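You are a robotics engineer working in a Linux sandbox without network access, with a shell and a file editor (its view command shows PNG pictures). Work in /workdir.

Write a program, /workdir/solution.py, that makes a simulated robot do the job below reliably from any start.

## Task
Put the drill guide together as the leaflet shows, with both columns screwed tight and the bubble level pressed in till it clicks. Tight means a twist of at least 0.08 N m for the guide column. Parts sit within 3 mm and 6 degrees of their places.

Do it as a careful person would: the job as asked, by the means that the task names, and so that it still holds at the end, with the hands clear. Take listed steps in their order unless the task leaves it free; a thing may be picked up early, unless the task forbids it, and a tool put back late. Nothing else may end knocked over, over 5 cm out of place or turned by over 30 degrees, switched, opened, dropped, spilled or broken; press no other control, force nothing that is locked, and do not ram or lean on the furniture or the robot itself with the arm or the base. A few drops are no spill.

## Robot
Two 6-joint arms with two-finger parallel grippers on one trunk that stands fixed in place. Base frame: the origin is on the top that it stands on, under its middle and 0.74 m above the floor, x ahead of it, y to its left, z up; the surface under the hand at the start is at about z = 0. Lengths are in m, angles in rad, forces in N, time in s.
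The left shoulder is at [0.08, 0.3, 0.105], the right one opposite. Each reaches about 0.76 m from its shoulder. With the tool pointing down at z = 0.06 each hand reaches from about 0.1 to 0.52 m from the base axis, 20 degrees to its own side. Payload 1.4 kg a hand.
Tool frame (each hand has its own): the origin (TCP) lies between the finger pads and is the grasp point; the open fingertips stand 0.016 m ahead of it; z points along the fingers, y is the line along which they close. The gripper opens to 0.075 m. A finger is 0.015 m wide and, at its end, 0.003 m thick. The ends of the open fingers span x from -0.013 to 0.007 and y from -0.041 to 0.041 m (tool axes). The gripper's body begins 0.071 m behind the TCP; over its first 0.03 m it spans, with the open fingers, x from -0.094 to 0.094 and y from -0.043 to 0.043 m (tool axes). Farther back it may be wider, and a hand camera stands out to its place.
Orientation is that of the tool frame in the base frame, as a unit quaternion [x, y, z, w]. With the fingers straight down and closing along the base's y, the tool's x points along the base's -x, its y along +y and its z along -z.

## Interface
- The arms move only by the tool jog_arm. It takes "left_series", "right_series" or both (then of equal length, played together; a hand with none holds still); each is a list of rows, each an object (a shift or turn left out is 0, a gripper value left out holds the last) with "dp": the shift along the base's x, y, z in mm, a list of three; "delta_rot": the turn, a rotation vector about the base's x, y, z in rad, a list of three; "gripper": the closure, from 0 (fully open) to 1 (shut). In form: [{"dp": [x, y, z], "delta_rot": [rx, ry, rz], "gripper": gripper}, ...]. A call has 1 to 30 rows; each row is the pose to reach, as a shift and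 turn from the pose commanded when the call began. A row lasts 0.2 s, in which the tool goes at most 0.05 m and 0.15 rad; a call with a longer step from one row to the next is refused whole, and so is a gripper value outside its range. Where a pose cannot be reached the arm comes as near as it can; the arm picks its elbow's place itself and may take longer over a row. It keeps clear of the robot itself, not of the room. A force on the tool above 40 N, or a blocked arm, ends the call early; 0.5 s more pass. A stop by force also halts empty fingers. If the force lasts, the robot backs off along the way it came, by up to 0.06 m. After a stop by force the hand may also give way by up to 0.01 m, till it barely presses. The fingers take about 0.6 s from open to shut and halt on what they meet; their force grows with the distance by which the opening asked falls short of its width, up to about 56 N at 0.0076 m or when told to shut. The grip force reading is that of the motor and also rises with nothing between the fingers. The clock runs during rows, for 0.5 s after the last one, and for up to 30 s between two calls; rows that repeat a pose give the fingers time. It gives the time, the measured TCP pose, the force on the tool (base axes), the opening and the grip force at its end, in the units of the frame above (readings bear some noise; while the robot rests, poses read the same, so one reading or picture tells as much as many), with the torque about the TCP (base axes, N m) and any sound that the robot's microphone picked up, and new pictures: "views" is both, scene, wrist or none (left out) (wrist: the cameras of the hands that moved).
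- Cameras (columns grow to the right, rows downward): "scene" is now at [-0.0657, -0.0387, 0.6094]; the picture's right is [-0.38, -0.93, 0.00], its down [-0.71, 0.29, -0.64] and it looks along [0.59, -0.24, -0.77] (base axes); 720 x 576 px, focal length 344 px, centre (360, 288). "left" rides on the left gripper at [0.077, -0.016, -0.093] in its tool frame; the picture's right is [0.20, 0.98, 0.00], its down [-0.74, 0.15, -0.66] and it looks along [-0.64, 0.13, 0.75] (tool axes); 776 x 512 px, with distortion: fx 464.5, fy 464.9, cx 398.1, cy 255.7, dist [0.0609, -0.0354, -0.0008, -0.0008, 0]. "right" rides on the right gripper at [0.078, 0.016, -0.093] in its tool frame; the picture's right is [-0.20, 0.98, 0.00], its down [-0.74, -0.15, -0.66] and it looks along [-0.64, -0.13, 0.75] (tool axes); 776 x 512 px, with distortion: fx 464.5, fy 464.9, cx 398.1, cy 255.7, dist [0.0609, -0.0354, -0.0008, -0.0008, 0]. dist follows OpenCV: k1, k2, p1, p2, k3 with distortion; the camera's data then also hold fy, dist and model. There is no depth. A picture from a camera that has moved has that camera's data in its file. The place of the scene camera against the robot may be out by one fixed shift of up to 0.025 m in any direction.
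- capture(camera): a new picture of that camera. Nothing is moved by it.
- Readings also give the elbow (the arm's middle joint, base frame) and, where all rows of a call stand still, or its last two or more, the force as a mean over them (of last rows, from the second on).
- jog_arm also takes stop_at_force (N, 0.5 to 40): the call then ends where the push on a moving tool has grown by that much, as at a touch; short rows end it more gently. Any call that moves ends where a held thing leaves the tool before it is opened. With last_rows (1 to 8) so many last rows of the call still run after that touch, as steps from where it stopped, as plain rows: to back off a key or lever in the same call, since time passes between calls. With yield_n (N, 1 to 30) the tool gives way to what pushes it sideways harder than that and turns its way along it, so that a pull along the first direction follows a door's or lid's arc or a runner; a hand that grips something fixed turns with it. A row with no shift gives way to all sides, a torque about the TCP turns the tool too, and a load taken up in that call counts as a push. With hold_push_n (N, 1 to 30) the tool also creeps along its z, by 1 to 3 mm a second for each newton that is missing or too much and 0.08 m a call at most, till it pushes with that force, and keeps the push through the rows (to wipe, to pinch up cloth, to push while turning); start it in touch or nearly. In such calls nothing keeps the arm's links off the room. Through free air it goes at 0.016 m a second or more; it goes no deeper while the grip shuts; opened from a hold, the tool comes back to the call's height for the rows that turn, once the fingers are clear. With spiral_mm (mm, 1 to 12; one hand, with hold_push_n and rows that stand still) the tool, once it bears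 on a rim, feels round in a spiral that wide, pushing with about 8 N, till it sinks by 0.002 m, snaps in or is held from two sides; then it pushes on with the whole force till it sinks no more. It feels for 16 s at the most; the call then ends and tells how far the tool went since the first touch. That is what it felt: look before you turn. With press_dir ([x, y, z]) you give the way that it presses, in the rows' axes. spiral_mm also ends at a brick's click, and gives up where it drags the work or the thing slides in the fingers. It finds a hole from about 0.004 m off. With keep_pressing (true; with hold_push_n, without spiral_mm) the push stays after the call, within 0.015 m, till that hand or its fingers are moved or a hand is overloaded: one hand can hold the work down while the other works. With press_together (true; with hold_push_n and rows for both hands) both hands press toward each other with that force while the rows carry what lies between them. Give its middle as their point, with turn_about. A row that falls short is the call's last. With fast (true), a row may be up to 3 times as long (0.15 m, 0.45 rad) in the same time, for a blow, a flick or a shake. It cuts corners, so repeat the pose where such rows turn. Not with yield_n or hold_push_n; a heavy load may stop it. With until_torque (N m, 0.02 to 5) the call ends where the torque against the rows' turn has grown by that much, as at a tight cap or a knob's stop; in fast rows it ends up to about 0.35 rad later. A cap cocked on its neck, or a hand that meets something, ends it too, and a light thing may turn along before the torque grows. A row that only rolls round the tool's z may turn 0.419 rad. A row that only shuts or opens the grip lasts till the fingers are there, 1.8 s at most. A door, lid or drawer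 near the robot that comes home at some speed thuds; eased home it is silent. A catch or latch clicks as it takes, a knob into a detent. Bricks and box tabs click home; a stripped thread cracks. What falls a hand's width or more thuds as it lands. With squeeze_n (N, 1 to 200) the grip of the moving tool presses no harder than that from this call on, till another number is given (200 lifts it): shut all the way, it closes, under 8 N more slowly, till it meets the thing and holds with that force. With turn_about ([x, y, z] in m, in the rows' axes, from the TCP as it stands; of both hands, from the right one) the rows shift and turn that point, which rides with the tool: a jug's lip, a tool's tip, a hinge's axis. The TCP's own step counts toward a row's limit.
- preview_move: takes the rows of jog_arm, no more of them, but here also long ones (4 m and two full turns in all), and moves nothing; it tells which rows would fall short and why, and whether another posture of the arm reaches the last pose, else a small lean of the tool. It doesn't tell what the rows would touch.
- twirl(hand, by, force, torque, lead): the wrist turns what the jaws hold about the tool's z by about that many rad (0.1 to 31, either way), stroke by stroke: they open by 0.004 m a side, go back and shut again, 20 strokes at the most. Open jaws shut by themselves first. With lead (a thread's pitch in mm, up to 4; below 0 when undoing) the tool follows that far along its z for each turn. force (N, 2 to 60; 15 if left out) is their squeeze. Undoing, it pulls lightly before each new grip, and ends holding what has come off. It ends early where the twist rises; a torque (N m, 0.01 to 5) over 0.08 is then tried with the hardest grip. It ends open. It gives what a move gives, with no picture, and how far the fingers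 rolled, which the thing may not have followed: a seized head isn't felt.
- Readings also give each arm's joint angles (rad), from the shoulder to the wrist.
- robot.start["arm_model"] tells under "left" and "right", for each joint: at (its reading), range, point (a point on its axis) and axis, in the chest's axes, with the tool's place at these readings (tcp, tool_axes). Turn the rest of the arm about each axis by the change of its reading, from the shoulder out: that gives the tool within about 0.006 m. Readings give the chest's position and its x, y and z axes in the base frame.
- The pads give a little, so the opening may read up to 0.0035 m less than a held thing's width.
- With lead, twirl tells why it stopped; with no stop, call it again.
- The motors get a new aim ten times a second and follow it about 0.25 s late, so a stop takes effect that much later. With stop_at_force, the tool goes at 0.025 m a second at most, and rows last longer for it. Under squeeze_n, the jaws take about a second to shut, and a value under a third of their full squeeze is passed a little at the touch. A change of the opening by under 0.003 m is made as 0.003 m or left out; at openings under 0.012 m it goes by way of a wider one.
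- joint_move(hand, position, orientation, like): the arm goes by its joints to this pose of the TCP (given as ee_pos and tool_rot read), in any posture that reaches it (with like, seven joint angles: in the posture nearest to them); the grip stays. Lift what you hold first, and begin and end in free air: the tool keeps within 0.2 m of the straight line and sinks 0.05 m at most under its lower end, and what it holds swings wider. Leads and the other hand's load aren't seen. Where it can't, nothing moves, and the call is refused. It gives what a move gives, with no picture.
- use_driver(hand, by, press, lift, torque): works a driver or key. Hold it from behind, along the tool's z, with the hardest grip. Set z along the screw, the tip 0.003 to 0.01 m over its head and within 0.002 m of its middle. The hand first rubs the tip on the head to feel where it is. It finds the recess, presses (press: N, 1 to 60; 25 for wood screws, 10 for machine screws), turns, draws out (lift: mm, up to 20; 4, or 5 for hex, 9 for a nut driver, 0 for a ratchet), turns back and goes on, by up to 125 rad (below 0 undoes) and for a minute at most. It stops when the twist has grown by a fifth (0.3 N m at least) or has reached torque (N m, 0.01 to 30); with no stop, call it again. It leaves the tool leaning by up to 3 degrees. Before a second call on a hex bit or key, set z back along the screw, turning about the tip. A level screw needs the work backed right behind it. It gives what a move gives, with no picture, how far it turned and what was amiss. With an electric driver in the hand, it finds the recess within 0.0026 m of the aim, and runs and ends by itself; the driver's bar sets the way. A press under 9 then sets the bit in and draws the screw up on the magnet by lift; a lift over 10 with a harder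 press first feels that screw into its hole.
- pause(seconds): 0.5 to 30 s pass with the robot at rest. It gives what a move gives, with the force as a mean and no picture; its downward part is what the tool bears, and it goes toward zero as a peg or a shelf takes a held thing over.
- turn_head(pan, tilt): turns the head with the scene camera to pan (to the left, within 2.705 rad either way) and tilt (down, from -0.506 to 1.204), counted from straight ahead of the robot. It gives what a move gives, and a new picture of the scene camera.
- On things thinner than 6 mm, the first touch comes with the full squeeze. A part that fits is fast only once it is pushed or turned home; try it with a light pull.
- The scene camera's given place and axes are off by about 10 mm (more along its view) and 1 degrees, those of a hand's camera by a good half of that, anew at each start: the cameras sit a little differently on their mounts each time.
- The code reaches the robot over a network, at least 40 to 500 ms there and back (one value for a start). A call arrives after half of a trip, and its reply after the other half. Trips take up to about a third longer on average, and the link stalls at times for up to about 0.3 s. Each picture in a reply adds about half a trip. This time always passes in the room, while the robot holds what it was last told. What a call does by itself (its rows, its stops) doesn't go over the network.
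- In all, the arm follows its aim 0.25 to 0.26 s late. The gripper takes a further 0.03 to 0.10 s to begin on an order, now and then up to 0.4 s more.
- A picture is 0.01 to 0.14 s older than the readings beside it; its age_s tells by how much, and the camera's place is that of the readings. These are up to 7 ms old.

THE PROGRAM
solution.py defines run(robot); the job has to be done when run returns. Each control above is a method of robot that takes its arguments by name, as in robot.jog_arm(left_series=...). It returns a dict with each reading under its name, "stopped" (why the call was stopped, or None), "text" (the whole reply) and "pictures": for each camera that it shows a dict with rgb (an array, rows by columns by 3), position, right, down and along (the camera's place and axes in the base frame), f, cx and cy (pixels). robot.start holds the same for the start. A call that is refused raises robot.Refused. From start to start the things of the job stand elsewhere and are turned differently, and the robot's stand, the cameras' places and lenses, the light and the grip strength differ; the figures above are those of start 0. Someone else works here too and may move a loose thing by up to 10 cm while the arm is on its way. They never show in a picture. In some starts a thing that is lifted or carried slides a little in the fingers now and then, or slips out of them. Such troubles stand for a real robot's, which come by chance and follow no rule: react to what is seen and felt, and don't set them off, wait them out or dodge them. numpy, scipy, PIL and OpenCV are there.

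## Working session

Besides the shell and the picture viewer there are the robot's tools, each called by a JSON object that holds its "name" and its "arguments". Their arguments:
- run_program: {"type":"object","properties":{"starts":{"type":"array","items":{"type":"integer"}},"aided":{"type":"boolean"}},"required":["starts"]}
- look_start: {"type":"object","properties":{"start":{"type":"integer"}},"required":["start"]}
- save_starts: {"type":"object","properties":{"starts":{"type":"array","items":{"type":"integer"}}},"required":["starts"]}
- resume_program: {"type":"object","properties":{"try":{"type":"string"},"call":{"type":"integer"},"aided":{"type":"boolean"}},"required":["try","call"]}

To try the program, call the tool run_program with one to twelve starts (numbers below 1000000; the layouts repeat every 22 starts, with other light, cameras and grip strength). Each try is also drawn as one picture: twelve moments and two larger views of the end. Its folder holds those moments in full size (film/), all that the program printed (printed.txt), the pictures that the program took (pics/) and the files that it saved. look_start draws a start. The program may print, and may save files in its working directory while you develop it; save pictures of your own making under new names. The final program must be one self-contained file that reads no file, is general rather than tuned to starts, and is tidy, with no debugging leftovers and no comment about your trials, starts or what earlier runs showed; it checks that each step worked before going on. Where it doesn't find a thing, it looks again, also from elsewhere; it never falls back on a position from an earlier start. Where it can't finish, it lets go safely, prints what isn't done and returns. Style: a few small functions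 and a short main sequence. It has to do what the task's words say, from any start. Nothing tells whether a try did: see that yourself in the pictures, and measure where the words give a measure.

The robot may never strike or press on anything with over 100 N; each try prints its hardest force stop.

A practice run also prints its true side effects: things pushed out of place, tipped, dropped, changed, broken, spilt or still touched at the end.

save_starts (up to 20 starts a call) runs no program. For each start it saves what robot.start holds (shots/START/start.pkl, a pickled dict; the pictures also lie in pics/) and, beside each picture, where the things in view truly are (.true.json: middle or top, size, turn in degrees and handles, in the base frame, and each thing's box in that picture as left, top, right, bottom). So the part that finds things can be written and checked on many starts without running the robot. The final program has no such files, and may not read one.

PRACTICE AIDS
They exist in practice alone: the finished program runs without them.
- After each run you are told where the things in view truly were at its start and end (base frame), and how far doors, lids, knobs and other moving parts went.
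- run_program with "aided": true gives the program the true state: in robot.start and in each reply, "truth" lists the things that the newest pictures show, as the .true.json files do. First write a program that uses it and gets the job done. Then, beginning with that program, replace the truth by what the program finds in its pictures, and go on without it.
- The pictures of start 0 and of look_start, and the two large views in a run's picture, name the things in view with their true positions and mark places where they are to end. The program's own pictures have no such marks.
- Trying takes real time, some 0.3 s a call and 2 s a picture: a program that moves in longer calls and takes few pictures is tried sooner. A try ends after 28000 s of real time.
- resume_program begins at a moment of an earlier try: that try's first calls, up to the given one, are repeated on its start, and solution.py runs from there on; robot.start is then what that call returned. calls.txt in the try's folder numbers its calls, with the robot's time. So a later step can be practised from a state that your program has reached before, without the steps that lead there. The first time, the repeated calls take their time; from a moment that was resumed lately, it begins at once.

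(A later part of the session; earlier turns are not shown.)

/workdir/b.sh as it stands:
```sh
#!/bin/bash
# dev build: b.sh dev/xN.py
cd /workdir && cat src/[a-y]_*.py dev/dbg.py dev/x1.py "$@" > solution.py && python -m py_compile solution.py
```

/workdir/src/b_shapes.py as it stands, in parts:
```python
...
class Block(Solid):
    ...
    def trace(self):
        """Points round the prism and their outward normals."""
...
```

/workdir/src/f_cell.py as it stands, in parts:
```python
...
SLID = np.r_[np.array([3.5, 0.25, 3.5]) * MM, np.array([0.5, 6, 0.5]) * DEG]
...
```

```bash
cd /workdir && cat src/i_steps.py src/z_main.py; for f in dev/dbg.py dev/x1.py dev/x2.py dev/x5.py; do echo "#### $f"; cat $f; done
```

```text
# ---------------------------------------------------------------- taking and fitting parts

NUDGES = ((0, 0), (0, 0), (0, 1.3), (0, -1.3), (1.3, 0), (-1.3, 0), (0, 2.5), (0, -2.5), (1.5, 1.5), (-1.5, -1.5),
          (1.5, -1.5), (-1.5, 1.5))
THREAD_TURNS, PITCH = 4, 1.5


def holds(cell, part):
    return abs(cell.arm.fingers.width / MM - GRIPS[part.name].width) < 4


def check_hold(cell, part):
    if not holds(cell, part):
        raise Trouble(f"the {part.name} is not in the hand")


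def placing(cell, seat, height):
    """The tool's pose that puts the held part at that height on the seat's axis."""
    return seated(cell, seat, height) @ inverse(cell.in_hand())


def foot(cell, part):
    """Where the part's foot is in the base's frame, in mm."""
    return carry(inverse(cell.kit.base.world), part.world[:3, 3]) / MM


def pick(cell, part, grip, grasp):
    """Closes in on the part by sight, grips it and lifts it free."""
    arm = cell.arm
    cell.wanted = part
    arm.open(opening(part))
    cell.travel(backed(part.world @ grasp, 45))
    for distance in (22, 0):
        arm.move(backed(part.world @ grasp, distance), stride=0.012)
        if not cell.look().shows([part], 0.4):
            raise Trouble(f"the {part.name} is not where it was")
    arm.grip(grip.force)
    check_hold(cell, part)
    cell.look(doubts={part: doubt(1, 1, 1, 0.3)})
    cell.clasp(part, np.array(grip.point) * MM, grasp[:3, 1])
    arm.shift(grip.lift * MM * UP, stride=0.012)
    check_hold(cell, part)


def lift(cell, part, height):
    """Raises the part straight up to the height at which it is carried, as far as there is reach and room."""
    arm, rise = cell.arm, 0
    while rise < height - foot(cell, part)[2]:
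        higher = [pose((rise + 10) * MM * UP) @ arm.tool.world]
        if arm.leeway(higher) < 0.12 or cell.kit.clearance(higher, cell.spheres(), [part])[0] < 3 * MM:
            break
        rise += 10
    arm.shift(rise * MM * UP, stride=0.012)
    check_hold(cell, part)
    cell.look(wide=True)


def centre(cell, part, seat, height):
    """Brings the part's foot over the seat at that height."""
    for share in (1, 0.7, 0.7, 0.7, 0.7, 0.7):
        cell.arm.move(between(cell.arm.tool.world, placing(cell, seat, height), share), stride=0.008)
        check_hold(cell, part)
        cell.look()
        if np.linalg.norm(foot(cell, part)[:2] - seat.at) < 0.6:
            return


def lower(cell, part, seat):
    """Lowers the part till it is down or held up; gives how far the hand trails its command, in mm."""
    height, lag = foot(cell, part)[2], 0
    while height > seat.rest + 0.7 and lag < 6:
        step = 8 - lag if height > seat.mouth - 4 else 20
        target = max(height - step, seat.rest - 1.5)
        free = cell.arm.move(placing(cell, seat, target), stride=0.004, stop_at_force=12)
        check_hold(cell, part)
        cell.look()
        height = foot(cell, part)[2]
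        lag = max(0, lag + height - target) if free else 6
    return lag


def gauge(cell, column, seat):
    """Stands the column on the plate beside its stud, which tells how far below the fingers its foot is."""
    beside = seat._replace(at=np.add(seat.at, (0, -18)), mouth=0, rest=0)
    centre(cell, column, beside, foot(cell, column)[2])
    lag = lower(cell, column, beside)
    slide = (foot(cell, column)[2] - PLATE_TOP) * MM
    cell.grasp = cell.pads.local = pose(-slide * cell.arm.tool.world[2, :3]) @ cell.pads.local
    cell.arm.shift((lag + 18) * MM * UP, stride=0.006)
    cell.look()


def carry_over(cell, part, seat):
    """Carries the part to above the seat; gives the seat, turned to suit the grasp."""
    over = np.linalg.norm(foot(cell, part)[:2] - seat.at) < 4 and part.world[2, 2] > 0.99
    if not over:
        lift(cell, part, seat.mouth + HOVER)
    seat = best_turn(cell, part, inverse(cell.in_hand()), seat)[1]
    if not over and seat.mouth > 100 and part.name == "spindle":
        cell.travel(backed(placing(cell, seat, seat.mouth - 40), 110))
    if not over:
        cell.travel(placing(cell, seat, seat.mouth + HOVER))
    return seat


def insert(cell, part, seat):
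    """Lowers the part into its seat; where it catches, it is lifted and tried a little to one side."""
    height = seat.mouth
    for count, nudge in enumerate(NUDGES):
        nudged = seat._replace(at=np.add(seat.at, nudge))
        centre(cell, part, nudged, height + 3)
        lag = lower(cell, part, nudged)
        height = foot(cell, part)[2]
        if height < seat.rest + 2:
            return True
        cell.arm.shift((lag + 10) * MM * UP, stride=0.006)
        cell.look(wide=True)
        if part.name == "column" and count == 0:
            gauge(cell, part, seat)
            height = seat.mouth
    return False


def withdraw(cell, part, loose):
    """Backs the open hand away; tells whether the part is seen to stay where it is."""
    for distance in (25, 25):
        cell.arm.move(backed(cell.arm.tool.world, distance), stride=0.012)
        view = cell.look(doubts={part: loose})
    return view.shows([part], 0.5)


def let_go(cell, part, parent, frame, loose):
    cell.arm.open(opening(part))
    part.attach(parent, frame)
    cell.held = None
    if not withdraw(cell, part, loose):
        raise Trouble(f"the {part.name} is not where it was let go")


def put_down(cell, part):
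    """Puts the held part on a free spot."""
    ease, seat = best_rest(cell, part, inverse(cell.in_hand()))
    if ease < -2.5:
        raise Trouble(f"there is no room to put the {part.name} down")
    seat = carry_over(cell, part, seat)
    centre(cell, part, seat, seat.rest + 6)
    lower(cell, part, seat)
    part.stray = True
    let_go(cell, part, cell.kit.board, standard(part, part.world), doubt(3, 2, 2, 1))


def at_home(cell, part, seat):
    upright_there = part.world[2, 2] > 0.98 and np.linalg.norm(foot(cell, part)[:2] - seat.at) < 3
    return upright_there and abs(foot(cell, part)[2] - seat.home) < 4


def recover(cell, part, seat, taken_from):
    """Gets back to a known state, in which the part is seen in the hand or has been found again."""
    if cell.held and holds(cell, part):
        cell.look(wide=True)
        return
    last, cell.held, cell.lost = part.world, None, part
    part.attach(cell.kit.board)
    cell.arm.open(opening(part))
    away = backed(cell.arm.tool.world, 40)
    if cell.arm.leeway([away]) > 0:
        cell.arm.move(away, stride=0.012)
    fallen = pose(cell.kit.floor(last[None, :3, 3])[0] * UP + last[:3, 3] * (1, 1, 0), last[:3, :3])
    part.attach(cell.kit.board, fallen)
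    cell.arm.open(0.06)
    find(cell, part, [fallen, last, taken_from, seated(cell, seat, seat.home)])
    if not cell.look().shows([cell.kit.base], 0.55):
        check_base(cell)


def bring(cell, part, seat):
    """Puts the part in its seat. If it lies awkwardly it is first laid out anew; if it gets lost it is looked for."""
    taken_from = part.world
    for _ in range(12):
        try:
            if not cell.held:
                if at_home(cell, part, seat):
                    part.attach(cell.kit.base, seated(cell, seat, seat.home))
                    return
                taken_from, choice = part.world, best_grasp(cell, part, seat)
                pick(cell, part, *(choice or best_pinch(cell, part)))
                if not choice:
                    put_down(cell, part)
                    continue
            turned = carry_over(cell, part, seat)
            if insert(cell, part, turned):
                let_go(cell, part, cell.kit.base, seated(cell, turned, seat.home), doubt(0.3, 0.3, 0.1, 0.5))
                return
            put_down(cell, part)
        except Trouble:
            recover(cell, part, seat, taken_from)
    raise Trouble(f"the {part.name} could not be put in its place")


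def set_aside(cell, carriage):
    """Moves the carriage to where the hand can take it once the columns stand."""
    bring(cell, carriage, ASIDE)
    carriage.attach(cell.kit.board)


def fit_level(cell, level):
    """Stands the level in its recess and presses it with the shut fingertips till it clicks."""
    arm, seat = cell.arm, Seat(RECESS, PLATE_TOP, 28, 25.5)
    bring(cell, level, seat)

    def above(height):
        return pose(seated(cell, seat, seat.home + 15.4 + height)[:3, 3], aim(75 * DEG, 0)) @ pose((0, 0, -15.5 * MM))

    arm.open(0.003)
    cell.travel(above(17))
    for _ in range(3):
        arm.move(above(6), stride=0.008)
        cell.look()
        arm.move(above(2), stride=0.008)
        for _ in range(10):
            if arm.clicks or not arm.jog([{"dp": [0, 0, -3]}] * 2):
                break
        arm.move(above(22))
        if arm.clicks:
            level.attach(cell.kit.base, seated(cell, seat, 24.4))
            return
    raise Trouble("the level did not click")


def gripping(column, azimuth):
    return pose(column.world[:3, 3]) @ hold(GRIPS["column"], azimuth, 28)


def stroke(cell, column, force, sweep, **options):
    """Swings the open hand back round the column, grips and turns it clockwise; gives the turn made in degrees."""
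    arm = cell.arm

    def azimuth():
        return np.arctan2(*arm.tool.world[1::-1, 2]) / DEG

    def swing(end):
        return [gripping(column, step) for step in np.linspace(azimuth(), end, 2 + int(abs(end - azimuth()) / 6.5))[1:]]

    arm.move(*swing(80))
    cell.look()
    arm.move(gripping(column, 80), stride=0.008)
    arm.grip(force)
    check_hold(cell, column)
    arm.move(*swing(80 - sweep), **options)
    turned = 80 - azimuth()
    arm.open(0.03)
    return turned


def fit_column(cell, column, at):
    """Runs the column down its stud with a light grip, then tightens it till the twist stops it twice running."""
    bring(cell, column, Seat(at, STUD_TOP, 36, 36))
    cell.travel(backed(gripping(column, 80), 40))
    for _ in range(4 * THREAD_TURNS):
        stroke(cell, column, 15, 90)
        column.local = column.local @ pose(-PITCH / 4 * MM * UP)
    stops = 0
    for _ in range(24):
        stops = stops + 1 if stroke(cell, column, 38, 45, until_torque=0.14) < 20 else 0
        if stops == 2:
            break
    if not withdraw(cell, column, doubt(0, 0, 0, 1)) or stops < 2 or foot(cell, column)[2] > PLATE_TOP + 3:
        raise Trouble("the column is not tight")


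# ---------------------------------------------------------------- the job

def steps(cell):
    """The leaflet's steps in order, each with its name, its function and that function's arguments."""
    parts = cell.kit.parts
    (bushing,), (level,), (carriage,), (spindle,) = (parts[name] for name in ("bushing", "level", "carriage", "spindle"))
    return [("finding the kit", survey),
            ("bushing", bring, bushing, Seat((0, 0), PLATE_TOP, 17.5, 15)),
            *[("fence pin", bring, pin, Seat(at, PLATE_TOP, 16, 16)) for pin, at in zip(parts["pin"], PIN_HOLES)],
            ("bubble level", fit_level, level),
            ("setting the carriage aside", set_aside, carriage),
            *[("column", fit_column, column, at) for column, at in zip(parts["column"], STUDS)],
            *[("spring", bring, spring, Seat(at, 180, 42, PLATE_TOP)) for spring, at in zip(parts["spring"], STUDS)],
            ("carriage", bring, carriage, Seat((0, 0), 180, 100, 100, np.eye(3))),
            ("spindle", bring, spindle, Seat((0, 0), 124, 33, 33))]


def retire(cell):
    """Puts down whatever the hand holds and takes the hand clear of the work."""
    if cell.held and holds(cell, cell.held):
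        put_down(cell, cell.held)
    cell.held = None
    cell.arm.open(0.05)
    cell.travel(pose((0.33, -0.26, 0.15), aim(50 * DEG, 25 * DEG)))


def run(robot):
    cell = Cell(robot)
    left = steps(cell)
    try:
        while left:
            _, step, *arguments = left[0]
            step(cell, *arguments)
            left.pop(0)
    except (Trouble, robot.Refused) as trouble:
        print(f"Stopped because {trouble}. Not done:", ", ".join(step[0] for step in left))
    try:
        retire(cell)
    except (Trouble, robot.Refused) as trouble:
        print(f"The hand could not be taken clear because {trouble}.")
#### dev/dbg.py

# ======================= dev harness =======================
import pickle, os, time, sys
np.set_printoptions(linewidth=220,suppress=True,precision=2)
_kit=Kit.__init__
def _k(s): _kit(s); s.all=list(s.bodies)
Kit.__init__=_k
LOG=[]; NPIC=[0]; OUT=[]
def say(*a):
    OUT.append(' '.join(str(x) for x in a))
def overlay(view,bodies,others=None,z=1):
    im=(255*(view.rgb[:,:,::-1].clip(0,255)/255.)**0.7).astype(np.uint8)
    if z!=1: im=cv2.resize(im,None,fx=z,fy=z,interpolation=cv2.INTER_CUBIC)
    for b in bodies:
        rows=view.outline(b,[o for o in (others or bodies) if o.blocks])
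        if not len(rows): continue
        px,n,_=view.pixels(b,rows); f,_,w=view.match(b,rows,2); e=np.abs(((f-px)*n).sum(1))
        for u,ok in zip(px,(e<1.2)&(w>.1)): cv2.circle(im,tuple(np.int32(np.round(((u+.5)*z-.5)*16))),14,(0,255,0) if ok else (0,0,255),-1,cv2.LINE_AA,4)
    return im[::-1,::-1].copy()
def fmt(T): return f"{np.round(T[:3,3]*1000,1)} r{np.round(rotvec(T[:3,:3])/DEG,1)}"
class Spy:
    def __init__(s,robot): s._r=robot; s.start=robot.start; s.Refused=robot.Refused; s.n=0
    def __getattr__(s,name):
        f=getattr(s._r,name)
        def call(**kw):
            r=f(**kw); s.n+=1
            if name=='capture': NPIC[0]+=1; s.truth=r.get('truth'); return r
            if 'right_ee_pos' not in r: say(f'  [{s.n}] {name}',r['text']); return r
            extra=[l for l in r['text'].split('\n') if not l.startswith(('left_','right_','chest','head','time_s','right joints','stops so'))]
            rows=kw.get('right_series'); d=''
            if rows: d=f"n{len(rows)} dp{np.round(rows[-1].get('dp',[0,0,0]),1)} dr{np.round(np.array(rows[-1].get('delta_rot',[0,0,0]))/DEG,1)}"+(f" g{rows[-1]['gripper']:.2f}" if 'gripper' in rows[-1] else '')
            o={k:(np.round(v,3) if not isinstance(v,str) else v) for k,v in kw.items() if k!='right_series'}
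            say(f"  [{s.n}] t{r['time_s']:.0f} {name if name!='jog_arm' else ''}{d} {' '.join(f'{k}={v}' for k,v in o.items())} -> {np.round(np.array(r['right_ee_pos'])*1000,1)} F{np.array(r['right_wrist_force'])} M{np.array(r['right_moment'])} w{r['right_width']*1000:.1f} gf{r['right_finger_force']}",*(['>>']+extra if extra else []))
            return r
        return call
def record(view,arm,kit,tag,before=None):
    bodies=kit.bodies
    im=overlay(view,CELL[0].known()+[arm.fingers]); cv2.putText(im,f'{NPIC[0]} {tag}',(5,25),0,0.7,(0,255,255),2)
    cv2.imwrite(f'v{NPIC[0]:03d}.jpg',im,[cv2.IMWRITE_JPEG_QUALITY,85])
    LOG.append(dict(n=NPIC[0],tag=tag,before=before,after=state(arm,kit),read=arm.read,q=arm.angles,w=arm.fingers.width,linkage=dict(arm.linkage.__dict__),known=[kit.all.index(b) for b in CELL[0].known()],strays=[k for k,b in enumerate(kit.all) if b.stray],call=arm.robot.n,truth=getattr(arm.robot,'truth',None)))
    say(f"  pic{NPIC[0]} {tag} tcp{np.round(arm.tool.world[:3,3]*1000,1)} off{np.round(change(arm.read,arm.tool.world)[:3]*1000,1)} fix{np.round(change([x for x in before if x[0]=='tool'][0][2],arm.tool.world)[:3]*1000,1)} "+' '.join(f"{b.name[:4]}{c}/{h:.2f}" for b,(c,h) in view.support.items() if c>=10))
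def state(arm,kit):
    al=kit.all+[arm.tool,arm.camera,CELL[0].pads]
    return [(b.name,al.index(b.parent) if b.parent else None,b.local.copy()) for b in al]
def finish():
    open('trace.txt','w').write('\n'.join(OUT)+'\n'); pickle.dump(LOG,open('log.pkl','wb'))
#### dev/x1.py
TAG=['']; CELL=[None]
_look=Cell.look
def look(s,wide=False,doubts=(),tag=''):
    CELL[0]=s; b=state(s.arm,s.kit); g=s.grasp; v=_look(s,wide,doubts); record(v,s.arm,s.kit,tag or TAG[0],b)
    if s.held: say('     held',np.round(foot(s,s.held),1),'t',tilt(s.held.world),'SLID' if g is not s.grasp else '',tr(s.arm.robot,s.held.name))
    for p in doubts:
        if p is not s.held: say('     ',p.name,fmt(inverse(s.kit.base.world)@p.world),tr(s.arm.robot,p.name))
    return v
Cell.look=look
_refit=View.refit
def refit(v,b,m,*a):
    l=m.local; h=v.tally(b); r=_refit(v,b,m,*a)
    if r: say('     REFIT',m.name,np.round(change(l,m.local)/doubt(1,1,1,1),1),np.round(h,2),np.round(v.tally(b),2))
    return r
View.refit=refit
def tr(robot,*names):
    t=getattr(robot,'truth',None) or []
    if isinstance(t,dict): t=t.get('things',[])
    return ' | '.join(f"{x['name'][-8:]} {np.round(np.array(x['centre'])*1000,1)} y{x['yaw']} t{x.get('tilt')}" for x in t if any(' '+n in x['name'] for n in names))
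def tilt(T): return round(np.arccos(np.clip(T[2,2],-1,1))/DEG)
def axis(p,T): return f"mid{np.round(carry(T,p.size[1]/2*UP)*1000)} t{tilt(T)} dir{round(np.arctan2(T[1,2],T[0,2])/DEG) if p.name!='carriage' else round(heading(T)/DEG)}"
def _wrap(name):
    f=globals()[name]
    def g(*a,**k):
        t=time.process_time(); quiet=name in('best_grasp','best_pinch','best_turn','best_rest','polish')
        if not quiet: say('==',name,*[x.name if isinstance(x,Body) else np.round(x.at) for x in a[1:3] if isinstance(x,(Body,Seat))]); TAG[0]=name
        try: r=f(*a,**k)
        except Trouble as e:
            if not hasattr(e,'told'): say('   !!',name,e); e.told=1
            raise
        if name in('best_grasp','best_pinch'):
            if r is None: say('   >',name,'none')
            else: T=a[1].world@r[1]; say('   >',name,'at',r[0].point[2],'az',round(np.arctan2(-T[0,1],T[1,1])/DEG),'lean',round(np.arccos(-r[1][2,2])/DEG),'tool tilt',180-tilt(T),'cpu',round(time.process_time()-t,1))
        if name=='best_turn' and TAG[0] in('lift','carry_over'): say('      yaw',np.round(r[0],2),np.round(heading(pose(turn=r[1].turn))/DEG))
        if name=='best_rest' and TAG[0]=='put_down' and r[1]: say('   > rest',np.round(r[0],2),axis(a[1],seated(a[0],r[1],r[1].rest)))
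        if name=='polish': say('   > polish',np.round(r[0],2),axis(a[1],r[1]))
        if name=='find': say('   > found',axis(a[1],a[1].world),'TRUE',tr(a[0].arm.robot,a[1].name),'cpu',round(time.process_time()-t))
        return r
    globals()[name]=g
for _n in ('pick','lift','carry_over','insert','gauge','let_go','fit_level','fit_column','best_grasp','best_pinch','best_rest','best_turn','find','polish','put_down','recover','check_base','retire'): _wrap(_n)
_route=Cell.route
def route(s,goal):
    t=time.process_time(); r=_route(s,goal); say('   route',[np.round(p[:3,3]*1000) for p in r],'cpu',round(time.process_time()-t,1)); return r
Cell.route=route
def restore(robot,no,run,pic):
    now=robot.start; st=pickle.load(open(f'/workdir/shots/{no}/start.pkl','rb')); robot.start=st
    c=Cell(robot); CELL[0]=c; e=[e for e in pickle.load(open(f'/workdir/runs/{run}/log.pkl','rb')) if e['n']<=pic][-1]
    al=c.kit.all+[c.arm.tool,c.arm.camera,c.pads]
    for b,(n,par,loc) in zip(al,e['after']):
        b.parent=al[par] if par is not None else None; b.local=loc
        if b.parent is c.pads: c.held=b
    c.grasp=c.pads.local.copy(); [setattr(c.kit.all[k],'stray',True) for k in e.get('strays',[])]; c.arm.linkage.__dict__.update(e['linkage'])
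    c.arm.take(now); NPIC[0]=pic
    return c
#### dev/x2.py
import traceback
SHARE=[0.0]; ONLY=[None]; RNG=[None]; DONE=set(); KEEP_ON=[False]
_carry=carry_over
def carry_over(c,part,seat):
    "practice fault: open the fingers on the way, once a step"
    key=(part,tuple(seat.at)); a=c.arm; rng=RNG[0]
    if TAG[0]=='pick' and key not in DONE and not part.stray:
        DONE.add(key)
        if rng.random()<SHARE[0] and (ONLY[0] is None or part.name in ONLY[0]):
            lift(c,part,min(seat.mouth+HOVER,rng.uniform(40,130)))
            if rng.random()<0.3: p=line(a.tool.world,pose(15*MM*UP)@a.tool.world,0.008)
            else:
                s=best_turn(c,part,inverse(c.in_hand()),seat)[1]
                p=line(a.tool.world,c.route(placing(c,s,s.mouth+HOVER))[0],0.025)[:int(rng.integers(1,4))]
            rows=a.rows(a.read,a.follow(p)[0]); rows=rows+[dict(rows[-1]) for _ in range(3)]; k=max(0,len(p)-2)
            rows[k]['gripper']=1-(GRIPS[part.name].width+14)/75; rows[k+2]['gripper']=1.0
            a.jog(rows); a.jog([{'gripper':1.0}]*3); say('   > DROP',axis(part,part.world),'w',round(a.fingers.width*1000,1))
            check_hold(c,part); raise Trouble('stopped')
    return _carry(c,part,seat)
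def job(c,left):
    for name,step,*args in left:
        say('#### step',name)
        try: step(c,*args)
        except Trouble as t:
            say('TROUBLE',t); print(name,':',t)
            if not KEEP_ON[0] or name in ('column','carriage','spring'): break
            try: retire(c)
            except Trouble as t: say('TROUBLE',t); break
            if c.lost: c.kit.bodies.remove(c.lost); c.lost=None
    try: retire(c)
    except Trouble as t: say('TROUBLE',t); print(t)
def start(robot): c=Cell(Spy(robot)); CELL[0]=c; return c,steps(c)
def run(robot):
    t0=time.time(); RNG[0]=np.random.default_rng(int(robot.start['pictures']['right']['rgb'].sum()))
    try: job(*start(robot))
    except Exception: say(traceback.format_exc()); print(traceback.format_exc()[-600:])
    finally: finish(); print('real',round(time.time()-t0),'cpu',round(time.process_time()),'pics',NPIC[0])
#### dev/x5.py
SHARE[0]=1.0; KEEP_ON[0]=True
def start(robot): c=Cell(Spy(robot)); CELL[0]=c; return c,steps(c)[:6]
```

```bash
cd /workdir && ./b.sh dev/x2.py && cat dev/sum.py && ls runs | tail -5
```

```text
# one line per step: grasp, seat ease, number of looks, retries
import sys,glob,re
for d in sorted(glob.glob(f'/workdir/runs/{sys.argv[1]}*')):
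    try: L=open(d+'/trace.txt').read().split('\n')
    except Exception: continue
    out=[]; cur=None
    for l in L:
        if l.startswith('== '):
            w=l.split(); cur=dict(k=w[1],n=w[2] if len(w)>2 else '',p=0,x=''); out.append(cur)
        elif cur is None: continue
        elif l.startswith('  pic'): cur['p']+=1
        elif 'grasp az' in l: w=l.split(); cur['x']+=f' {w[2]}/{w[4]}'
        elif l.startswith('      yaw') and cur['k']=='insert': w=l.split(); cur['x']+=f' e{w[1]}y{w[2][:-2]}'
        elif 'watch' in l and cur['k']=='insert': cur['x']+='w'+('!' if 'SLID' in l else '')
        elif l.startswith('TROUBLE'): cur['x']+=' '+l
    print(d[14:],' '.join((f"| {c['n'][:4]}" if c['k']=='pick' else c['k'][0].upper())+f"{c['p']}{c['x']}" for c in out if c['k']!='let_go'))
022_start9
023_start0
023_start13
023_start19
023_start21
```

{"name": "run_program", "arguments": {"starts": [1,2,7,11,15,16,20,13], "aided": true}}

```text
start 1: the program ran to its end; ended at 1818 s after 1210 calls; force stops 0; side effects: guide spindle on the floor; picture: runs/024_start1/film.png
truly, at the start (base frame, m): drill guide base middle [0.405, -0.108, 0.033], turned -2.0 degrees; guide bushing middle [0.187, -0.192, 0.026], turned -2.0 degrees; fence pin middle [0.239, -0.194, 0.033], turned -2.0 degrees; fence pin middle [0.285, -0.195, 0.033], turned -2.0 degrees; return spring middle [0.216, -0.129, 0.047], turned -2.0 degrees; return spring middle [0.281, -0.131, 0.047], turned -2.0 degrees; guide carriage middle [0.583, -0.157, 0.024], turned -2.0 degrees; drill spindle middle [0.606, -0.077, 0.079], turned -2.0 degrees; bubble level middle [0.541, -0.211, 0.02], turned -2.0 degrees; guide column middle [0.181, -0.065, 0.087], turned -2.0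 degrees; guide column middle [0.256, -0.067, 0.087], turned -2.0 degrees; drill guide leaflet middle [0.484, 0.152, 0.133], turned -1.0 degrees; drill guide parts board middle [0.404, -0.138, 0.013], turned -2.0 degrees; bit stand middle [0.606, -0.077, 0.043], turned -2.0 degrees
truly, at the end (base frame, m): drill guide base middle [0.396, -0.218, 0.062], turned -5.0 degrees; guide bushing middle [0.39, -0.287, 0.014], turned 124.0 degrees; fence pin middle [0.42, -0.268, 0.006], turned -115.0 degrees; return spring middle [0.344, -0.275, 0.038], turned 2.0 degrees; return spring middle [0.44, -0.283, 0.038], turned 0.0 degrees; guide carriage middle [0.388, -0.323, 0.022], turned -5.0 degrees; bubble level middle [0.397, -0.216, 0.026], turned -4.0 degrees; guide column middle [0.342, -0.293, 0.032], turned -3.0 degrees; guide column middle [0.438, -0.301, 0.032], turned 1.0 degrees; drill guide leaflet middle [0.484, 0.152, 0.133], turned -1.0 degrees; drill guide parts board middle [0.403, -0.139, 0.013], turned -2.0 degrees; bit stand middle [0.605, -0.079, 0.043], turned -2.0 degrees
spindle : the base was not found
real 4145 cpu 881 pics 488

start 2: the program ran to its end; ended at 1128 s after 887 calls; force stops 0; side effects: none; picture: runs/024_start2/film.png
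truly, at the start (base frame, m): drill guide base middle [0.405, -0.112, 0.033], turned 0.0 degrees; return spring middle [0.217, -0.14, 0.047], turned 0.0 degrees; return spring middle [0.282, -0.14, 0.047], turned 0.0 degrees; guide carriage middle [0.585, -0.153, 0.024], turned 0.0 degrees; guide column middle [0.254, -0.077, 0.087], turned 0.0 degrees; drill guide leaflet middle [0.505, 0.168, 0.133], turned 18.0 degrees; drill guide parts board middle [0.405, -0.142, 0.013], turned 0.0 degrees; bit stand middle [0.604, -0.073, 0.043], turned 0.0 degrees; pack bottom shell middle [0.466, 0.121, -0.183], turned 0.0 degrees; battery parts board middle [0.466, 0.091, -0.188], turned 0.0 degrees; contact carrier middle [0.631, 0.186, -0.176], turned 0.0 degrees
truly, at the end (base frame, m): drill guide base middle [0.405, -0.111, 0.033], turned 0.0 degrees; guide bushing middle [0.405, -0.111, 0.041], turned -10.0 degrees; fence pin middle [0.38, -0.081, 0.058], turned -8.0 degrees; fence pin middle [0.429, -0.075, 0.049], turned -150.0 degrees; return spring middle [0.358, -0.112, 0.077], turned -11.0 degrees; return spring middle [0.453, -0.111, 0.077], turned -20.0 degrees; guide carriage middle [0.405, -0.111, 0.124], turned 0.0 degrees; drill spindle middle [0.405, -0.112, 0.109], turned 21.0 degrees; bubble level middle [0.405, -0.145, 0.044], turned 0.0 degrees; guide column middle [0.357, -0.111, 0.117], turned -4.0 degrees; guide column middle [0.453, -0.111, 0.117], turned -16.0 degrees; drill guide leaflet middle [0.505, 0.168, 0.133], turned 18.0 degrees; drill guide parts board middle [0.405, -0.141, 0.013], turned 0.0 degrees; bit stand middle [0.605, -0.073, 0.043], turned 0.0 degrees; pack bottom shell middle [0.466, 0.121, -0.183], turned 0.0 degrees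; battery parts board middle [0.466, 0.091, -0.188], turned 0.0 degrees
real 2049 cpu 138 pics 329

start 7: the program ran to its end; ended at 931 s after 718 calls; force stops 0; side effects: none; picture: runs/024_start7/film.png
truly, at the start (base frame, m): drill guide base middle [0.406, -0.095, 0.033], turned 2.0 degrees; guide bushing middle [0.194, -0.192, 0.026], turned 2.0 degrees; fence pin middle [0.246, -0.191, 0.033], turned 2.0 degrees; fence pin middle [0.292, -0.19, 0.033], turned 2.0 degrees; return spring middle [0.219, -0.128, 0.047], turned 2.0 degrees; return spring middle [0.284, -0.126, 0.047], turned 2.0 degrees; guide carriage middle [0.587, -0.132, 0.024], turned 2.0 degrees; drill spindle middle [0.605, -0.051, 0.079], turned 2.0 degrees; bubble level middle [0.549, -0.189, 0.02], turned 2.0 degrees; guide column middle [0.181, -0.066, 0.087], turned 2.0 degrees; guide column middle [0.255, -0.064, 0.087], turned 2.0 degrees; drill guide leaflet middle [0.446, 0.172, 0.133], turned 6.0 degrees; drill guide parts board middle [0.407, -0.125, 0.013], turned 2.0 degrees; bit stand middle [0.605, -0.051, 0.043], turned 2.0 degrees
truly, at the end (base frame, m): drill guide base middle [0.407, -0.095, 0.033], turned 1.0 degrees; guide bushing middle [0.407, -0.094, 0.041], turned -12.0 degrees; fence pin middle [0.382, -0.059, 0.049], turned 2.0 degrees; fence pin middle [0.43, -0.058, 0.049], turned 1.0 degrees; return spring middle [0.359, -0.096, 0.077], turned -12.0 degrees; return spring middle [0.454, -0.094, 0.077], turned -8.0 degrees; guide carriage middle [0.407, -0.095, 0.124], turned 2.0 degrees; drill spindle middle [0.407, -0.095, 0.109], turned 32.0 degrees; bubble level middle [0.408, -0.129, 0.044], turned 1.0 degrees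; guide column middle [0.359, -0.096, 0.117], turned 3.0 degrees; guide column middle [0.455, -0.093, 0.117], turned -17.0 degrees; drill guide leaflet middle [0.446, 0.172, 0.133], turned 6.0 degrees; drill guide parts board middle [0.407, -0.125, 0.013], turned 1.0 degrees; bit stand middle [0.606, -0.051, 0.043], turned 1.0 degrees
real 1716 cpu 94 pics 252

start 11: the program ran to its end; ended at 953 s after 669 calls; force stops 0; side effects: none; picture: runs/024_start11/film.png
truly, at the start (base frame, m): drill guide base middle [0.401, -0.097, 0.033], turned 3.0 degrees; guide bushing middle [0.191, -0.2, 0.026], turned 3.0 degrees; fence pin middle [0.243, -0.197, 0.033], turned 3.0 degrees; fence pin middle [0.289, -0.195, 0.033], turned 3.0 degrees; return spring middle [0.215, -0.135, 0.047], turned 3.0 degrees; return spring middle [0.28, -0.131, 0.047], turned 3.0 degrees; guide carriage middle [0.583, -0.13, 0.024], turned 3.0 degrees; drill spindle middle [0.599, -0.048, 0.079], turned 3.0 degrees; bubble level middle [0.546, -0.188, 0.02], turned 3.0 degrees; guide column middle [0.175, -0.074, 0.087], turned 3.0 degrees; guide column middle [0.25, -0.07, 0.087], turned 3.0 degrees; drill guide leaflet middle [0.417, 0.161, 0.133], turned -5.0 degrees; drill guide parts board middle [0.403, -0.127, 0.013], turned 3.0 degrees; bit stand middle [0.599, -0.049, 0.043], turned 3.0 degrees
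truly, at the end (base frame, m): drill guide base middle [0.402, -0.097, 0.033], turned 3.0 degrees; guide bushing middle [0.402, -0.097, 0.041], turned 11.0 degrees; fence pin middle [0.376, -0.062, 0.049], turned 3.0 degrees; fence pin middle [0.424, -0.06, 0.049], turned 2.0 degrees; return spring middle [0.354, -0.099, 0.077], turned -7.0 degrees; return spring middle [0.449, -0.095, 0.077], turned -7.0 degrees; guide carriage middle [0.402, -0.097, 0.124], turned 3.0 degrees; drill spindle middle [0.402, -0.097, 0.109], turned -9.0 degrees; bubble level middle [0.403, -0.131, 0.044], turned 3.0 degrees; guide column middle [0.354, -0.099, 0.117], turned 6.0 degrees; guide column middle [0.45, -0.095, 0.117], turned -11.0 degrees; drill guide leaflet middle [0.417, 0.161, 0.133], turned -5.0 degrees; drill guide parts board middle [0.403, -0.127, 0.013], turned 3.0 degrees; bit stand middle [0.599, -0.049, 0.043], turned 3.0 degrees
real 1676 cpu 99 pics 225

start 15: the program ran to its end; ended at 1405 s after 992 calls; force stops 1, the hardest at 40 N; side effects: none; picture: runs/024_start15/film.png
truly, at the start (base frame, m): drill guide base middle [0.403, -0.115, 0.033], turned 0.0 degrees; guide bushing middle [0.187, -0.206, 0.026], turned 0.0 degrees; fence pin middle [0.239, -0.206, 0.033], turned 0.0 degrees; fence pin middle [0.285, -0.206, 0.033], turned 0.0 degrees; return spring middle [0.215, -0.142, 0.047], turned 0.0 degrees; return spring middle [0.28, -0.142, 0.047], turned 0.0 degrees; guide carriage middle [0.582, -0.158, 0.024], turned 0.0 degrees; drill spindle middle [0.603, -0.077, 0.079], turned 0.0 degrees; bubble level middle [0.542, -0.213, 0.02], turned 0.0 degrees; guide column middle [0.178, -0.079, 0.087],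 turned 0.0 degrees; guide column middle [0.253, -0.079, 0.087], turned 0.0 degrees; drill guide leaflet middle [0.423, 0.176, 0.133], turned -3.0 degrees; drill guide parts board middle [0.403, -0.145, 0.013], turned 0.0 degrees; bit stand middle [0.603, -0.078, 0.043], turned 0.0 degrees
truly, at the end (base frame, m): drill guide base middle [0.404, -0.114, 0.033], turned 0.0 degrees; guide bushing middle [0.404, -0.114, 0.041], turned -38.0 degrees; fence pin middle [0.379, -0.078, 0.049], turned 0.0 degrees; fence pin middle [0.428, -0.078, 0.049], turned -8.0 degrees; return spring middle [0.356, -0.114, 0.077], turned -11.0 degrees; return spring middle [0.451, -0.115, 0.077], turned -1.0 degrees; guide carriage middle [0.404, -0.114, 0.124], turned 0.0 degrees; drill spindle middle [0.404, -0.114, 0.109], turned 20.0 degrees; bubble level middle [0.404, -0.148, 0.044], turned 0.0 degrees; guide column middle [0.356, -0.114, 0.117], turned 3.0 degrees; guide column middle [0.452, -0.114, 0.117], turned -9.0 degrees; drill guide leaflet middle [0.423, 0.176, 0.133], turned -3.0 degrees; drill guide parts board middle [0.403, -0.144, 0.013], turned 0.0 degrees; bit stand middle [0.604, -0.077, 0.043], turned 0.0 degrees
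real 2635 cpu 248 pics 371

start 16: the program ran to its end; ended at 854 s after 653 calls; force stops 0; side effects: none; picture: runs/024_start16/film.png
truly, at the start (base frame, m): drill guide base middle [0.403, -0.115, 0.033], turned -1.0 degrees; guide bushing middle [0.187, -0.205, 0.026], turned -1.0 degrees; fence pin middle [0.239, -0.206, 0.033], turned -1.0 degrees; fence pin middle [0.285, -0.206, 0.033], turned -1.0 degrees; return spring middle [0.215, -0.141, 0.047], turned -1.0 degrees; return spring middle [0.28, -0.142, 0.047], turned -1.0 degrees; guide carriage middle [0.583, -0.159, 0.024], turned -1.0 degrees; drill spindle middle [0.603, -0.079, 0.079], turned -1.0 degrees; bubble level middle [0.542, -0.215, 0.02], turned -1.0 degrees; guide column middle [0.179, -0.078, 0.087], turned -1.0 degrees; guide column middle [0.254, -0.079, 0.087], turned -1.0 degrees; drill guide leaflet middle [0.434, 0.166, 0.133], turned 4.0 degrees; drill guide parts board middle [0.403, -0.145, 0.013], turned -1.0 degrees; bit stand middle [0.604, -0.08, 0.043], turned -1.0 degrees
truly, at the end (base frame, m): drill guide base middle [0.404, -0.116, 0.033], turned -1.0 degrees; guide bushing middle [0.404, -0.115, 0.041], turned -71.0 degrees; fence pin middle [0.38, -0.079, 0.049], turned -13.0 degrees; fence pin middle [0.428, -0.08, 0.049], turned -9.0 degrees; return spring middle [0.356, -0.114, 0.077], turned -11.0 degrees; return spring middle [0.451, -0.115, 0.077], turned -20.0 degrees; guide carriage middle [0.404, -0.116, 0.124], turned -1.0 degrees; drill spindle middle [0.404, -0.116, 0.109], turned 30.0 degrees; bubble level middle [0.403, -0.15, 0.044], turned -10.0 degrees; guide column middle [0.356, -0.115, 0.117], turned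 -7.0 degrees; guide column middle [0.452, -0.116, 0.117], turned -18.0 degrees; drill guide leaflet middle [0.434, 0.166, 0.133], turned 4.0 degrees; drill guide parts board middle [0.403, -0.146, 0.013], turned -1.0 degrees; bit stand middle [0.604, -0.08, 0.043], turned -1.0 degrees
real 1527 cpu 79 pics 218

start 20: the program ran to its end; ended at 1461 s after 942 calls; force stops 0; side effects: guide spindle is still touched; picture: runs/024_start20/film.png
truly, at the start (base frame, m): drill guide base middle [0.408, -0.093, 0.033], turned -2.0 degrees; guide bushing middle [0.19, -0.176, 0.026], turned -2.0 degrees; fence pin middle [0.242, -0.178, 0.033], turned -2.0 degrees; fence pin middle [0.288, -0.18, 0.033], turned -2.0 degrees; return spring middle [0.219, -0.113, 0.047], turned -2.0 degrees; return spring middle [0.284, -0.116, 0.047], turned -2.0 degrees; guide carriage middle [0.586, -0.143, 0.024], turned -2.0 degrees; drill spindle middle [0.61, -0.063, 0.079], turned -2.0 degrees; bubble level middle [0.544, -0.197, 0.02], turned -2.0 degrees; guide column middle [0.185, -0.049, 0.087], turned -2.0 degrees; guide column middle [0.26, -0.052, 0.087], turned -2.0 degrees; drill guide leaflet middle [0.495, 0.158, 0.133], turned 12.0 degrees; drill guide parts board middle [0.407, -0.123, 0.013], turned -2.0 degrees; bit stand middle [0.61, -0.064, 0.043], turned -2.0 degrees
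truly, at the end (base frame, m): drill guide base middle [0.409, -0.094, 0.033], turned -3.0 degrees; fence pin middle [0.387, -0.057, 0.049], turned -11.0 degrees; fence pin middle [0.435, -0.059, 0.049], turned -14.0 degrees; return spring middle [0.362, -0.092, 0.077], turned -17.0 degrees; guide carriage middle [0.41, -0.094, 0.124], turned -3.0 degrees; drill spindle middle [0.371, -0.225, 0.199], turned -15.0 degrees; bubble level middle [0.408, -0.128, 0.044], turned -3.0 degrees; guide column middle [0.361, -0.092, 0.117], turned -9.0 degrees; guide column middle [0.457, -0.096, 0.117], turned -22.0 degrees; drill guide leaflet middle [0.495, 0.158, 0.133], turned 12.0 degrees; drill guide parts board middle [0.408, -0.123, 0.013], turned -2.0 degrees; bit stand middle [0.611, -0.064, 0.043], turned -3.0 degrees
spindle : the spindle could not be put in its place
there is no room to put the spindle down
real 2833 cpu 139 pics 361

start 13: the program ran to its end; ended at 1042 s after 677 calls; force stops 0; side effects: none; picture: runs/024_start13/film.png
truly, at the start (base frame, m): drill guide base middle [0.411, -0.103, 0.033], turned -1.0 degrees; guide bushing middle [0.195, -0.193, 0.026], turned -1.0 degrees; fence pin middle [0.247, -0.193, 0.033], turned -1.0 degrees; fence pin middle [0.293, -0.194, 0.033], turned -1.0 degrees; return spring middle [0.223, -0.129, 0.047], turned -1.0 degrees; return spring middle [0.288, -0.13, 0.047], turned -1.0 degrees; guide carriage middle [0.591, -0.147, 0.024], turned -1.0 degrees; drill spindle middle [0.611, -0.066, 0.079], turned -1.0 degrees; bubble level middle [0.55, -0.202, 0.02], turned -1.0 degrees; guide column middle [0.186, -0.066, 0.087], turned -1.0 degrees; guide column middle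 [0.261, -0.066, 0.087], turned -1.0 degrees; drill guide leaflet middle [0.472, 0.121, 0.133], turned -2.0 degrees; drill guide parts board middle [0.411, -0.133, 0.013], turned -1.0 degrees; bit stand middle [0.612, -0.067, 0.043], turned -1.0 degrees
truly, at the end (base frame, m): drill guide base middle [0.411, -0.103, 0.033], turned -1.0 degrees; guide bushing middle [0.411, -0.103, 0.041], turned -74.0 degrees; fence pin middle [0.388, -0.067, 0.049], turned -12.0 degrees; fence pin middle [0.436, -0.068, 0.049], turned -11.0 degrees; return spring middle [0.364, -0.102, 0.077], turned -11.0 degrees; return spring middle [0.459, -0.103, 0.077], turned -13.0 degrees; guide carriage middle [0.411, -0.103, 0.124], turned -1.0 degrees; drill spindle middle [0.411, -0.104, 0.109], turned 13.0 degrees; bubble level middle [0.411, -0.137, 0.044], turned -10.0 degrees; guide column middle [0.363, -0.103, 0.117], turned -6.0 degrees; guide column middle [0.459, -0.104, 0.117], turned -8.0 degrees; drill guide leaflet middle [0.472, 0.121, 0.133], turned -2.0 degrees; drill guide parts board middle [0.411, -0.133, 0.013], turned -1.0 degrees; bit stand middle [0.611, -0.067, 0.043], turned -1.0 degrees
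real 1842 cpu 156 pics 229
```

```bash
cd /workdir && cat > dev/s.sh <<'EOF'
#!/bin/bash
# short trace: s.sh run
grep -nE '^####|^== (recover|put_down|gauge|find|check_base|retire)|   >|!!|TROUBLE|>> .*(left the tool|thud|force)|SLID|Traceback' runs/$1/trace.txt | cut -c1-${2:-200}
EOF
chmod +x dev/s.sh; dev/s.sh 024_start1 | tail -60
```

```text
625:     held [ -0.8 -33.5  35.8] t 3 SLID le level [ 402. -149.   55.] y4.0 t1
658:#### step setting the carriage aside
660:   > best_grasp at 17 az -3 lean 32 tool tilt 32 cpu 0.1
705:#### step column
708:   > best_grasp at 72.5 az 77 lean 22 tool tilt 22 cpu 0.9
878:#### step column
881:   > best_grasp at 72.5 az 77 lean 22 tool tilt 22 cpu 0.9
1049:#### step spring
1051:   > best_grasp at 54 az 77 lean 45 tool tilt 45 cpu 0.6
1121:#### step spring
1123:   > best_grasp at 54 az 77 lean 45 tool tilt 45 cpu 1.0
1199:#### step carriage
1201:   > best_grasp at 17 az 3 lean 32 tool tilt 32 cpu 0.0
1263:#### step spindle
1265:   > best_grasp at 110 az 67 lean 62 tool tilt 62 cpu 1.5
1289:   !! carry_over a pose is out of reach
1290:== recover spindle [0 0]
1301:   !! carry_over a pose is out of reach
1302:== recover spindle [0 0]
1313:   !! carry_over a pose is out of reach
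1314:== recover spindle [0 0]
1325:   !! carry_over a pose is out of reach
1326:== recover spindle [0 0]
1337:   !! carry_over a pose is out of reach
1338:== recover spindle [0 0]
1349:   !! carry_over a pose is out of reach
1350:== recover spindle [0 0]
1361:   !! carry_over a pose is out of reach
1362:== recover spindle [0 0]
1373:   !! carry_over a pose is out of reach
1374:== recover spindle [0 0]
1385:   !! carry_over a pose is out of reach
1386:== recover spindle [0 0]
1397:   !! carry_over a pose is out of reach
1398:== recover spindle [0 0]
1475:  [968] t1119 n4 dp[ -0.9  -1.5 -11.7] dr[-0.3  0.4 -0.3] stop_at_force=12 -> [ 401.  -118.   166.1] F[-0.5  1.2  0.6] M[ 0.08 -0.04  0.03] w16.7 gf34.5 >> stopped in row 4 (right hand): the forc
1532:  [1006] t1146 n5 dp[  0.5   0.4 -14.5] dr[-0.   0.1 -0.4] stop_at_force=12 -> [ 400.6 -121.9  173.7] F[-0.8  0.7  0.9] M[0.   0.05 0.03] w16.7 gf34.7 >> stopped in row 5 (right hand): the force 
1652:  [1086] t1203 n5 dp[ -1.6  -2.1 -13. ] dr[-0.7  0.6 -0.3] stop_at_force=12 -> [ 399.7 -122.1  171.6] F[-3.8  0.4 -0.4] M[ 0.03 -0.02  0.03] w16.7 gf34.0 >> stopped in row 4 (right hand): the for
1706:== put_down spindle
1707:   > rest 0.54 mid[ 327. -197.   26.] t90 dir-62
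1715:  [1124] t1233 n10 dp[  -2.6 -193.1  -37.6] dr[ -5.8  45.5 -39.5]  -> [ 387.8 -317.2  133.6] F[-0.1 -0.1  0.3] M[-0.02 -0.01  0.02] w0.0 gf5.9 >> heard: thud, thud stopped in row 10 (right hand):
1716:   !! carry_over the arm was stopped on its way
1717:== recover spindle [0 0]
1718:  [1125] t1234 n2 dp[0 0 0] dr[0. 0. 0.] g0.52  -> [ 387.8 -317.3  133.7] F[ 1.2 -0.7  0.5] M[-0.03  0.01  0.02] w36.0 gf0.1 >> heard: thud, thud, thud
1721:== find spindle
1732:   > polish 0.48 mid[ 358. -295.   67.] t8 dir18
1743:   > polish 0.61 mid[ 434. -280.   33.] t72 dir-112
1753:   > polish 0.59 mid[ 441. -284.   40.] t112 dir-96
1766:   > polish 0.57 mid[ 338. -274.   37.] t122 dir-91
1776:   > polish 0.57 mid[819. -40.  34.] t72 dir175
1789:   > polish 0.33 mid[492.  25.  66.] t13 dir-98
1799:   > polish 0.36 mid[345.   5.  49.] t116 dir155
1809:   > polish 0.34 mid[378.  23.  33.] t93 dir-6
1822:   > polish 0.6 mid[786. -44.  48.] t69 dir-168
1832:   > polish 0.66 mid[857. -99.  36.] t111 dir12
1833:   > found mid[857. -99.  36.] t111 dir12 TRUE  spindle [  297. -1467.  -729.] y47.0 t84 cpu 685
1835:== check_base
1845:   !! check_base the base was not found
1846:TROUBLE the base was not found
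1847:== retire
```

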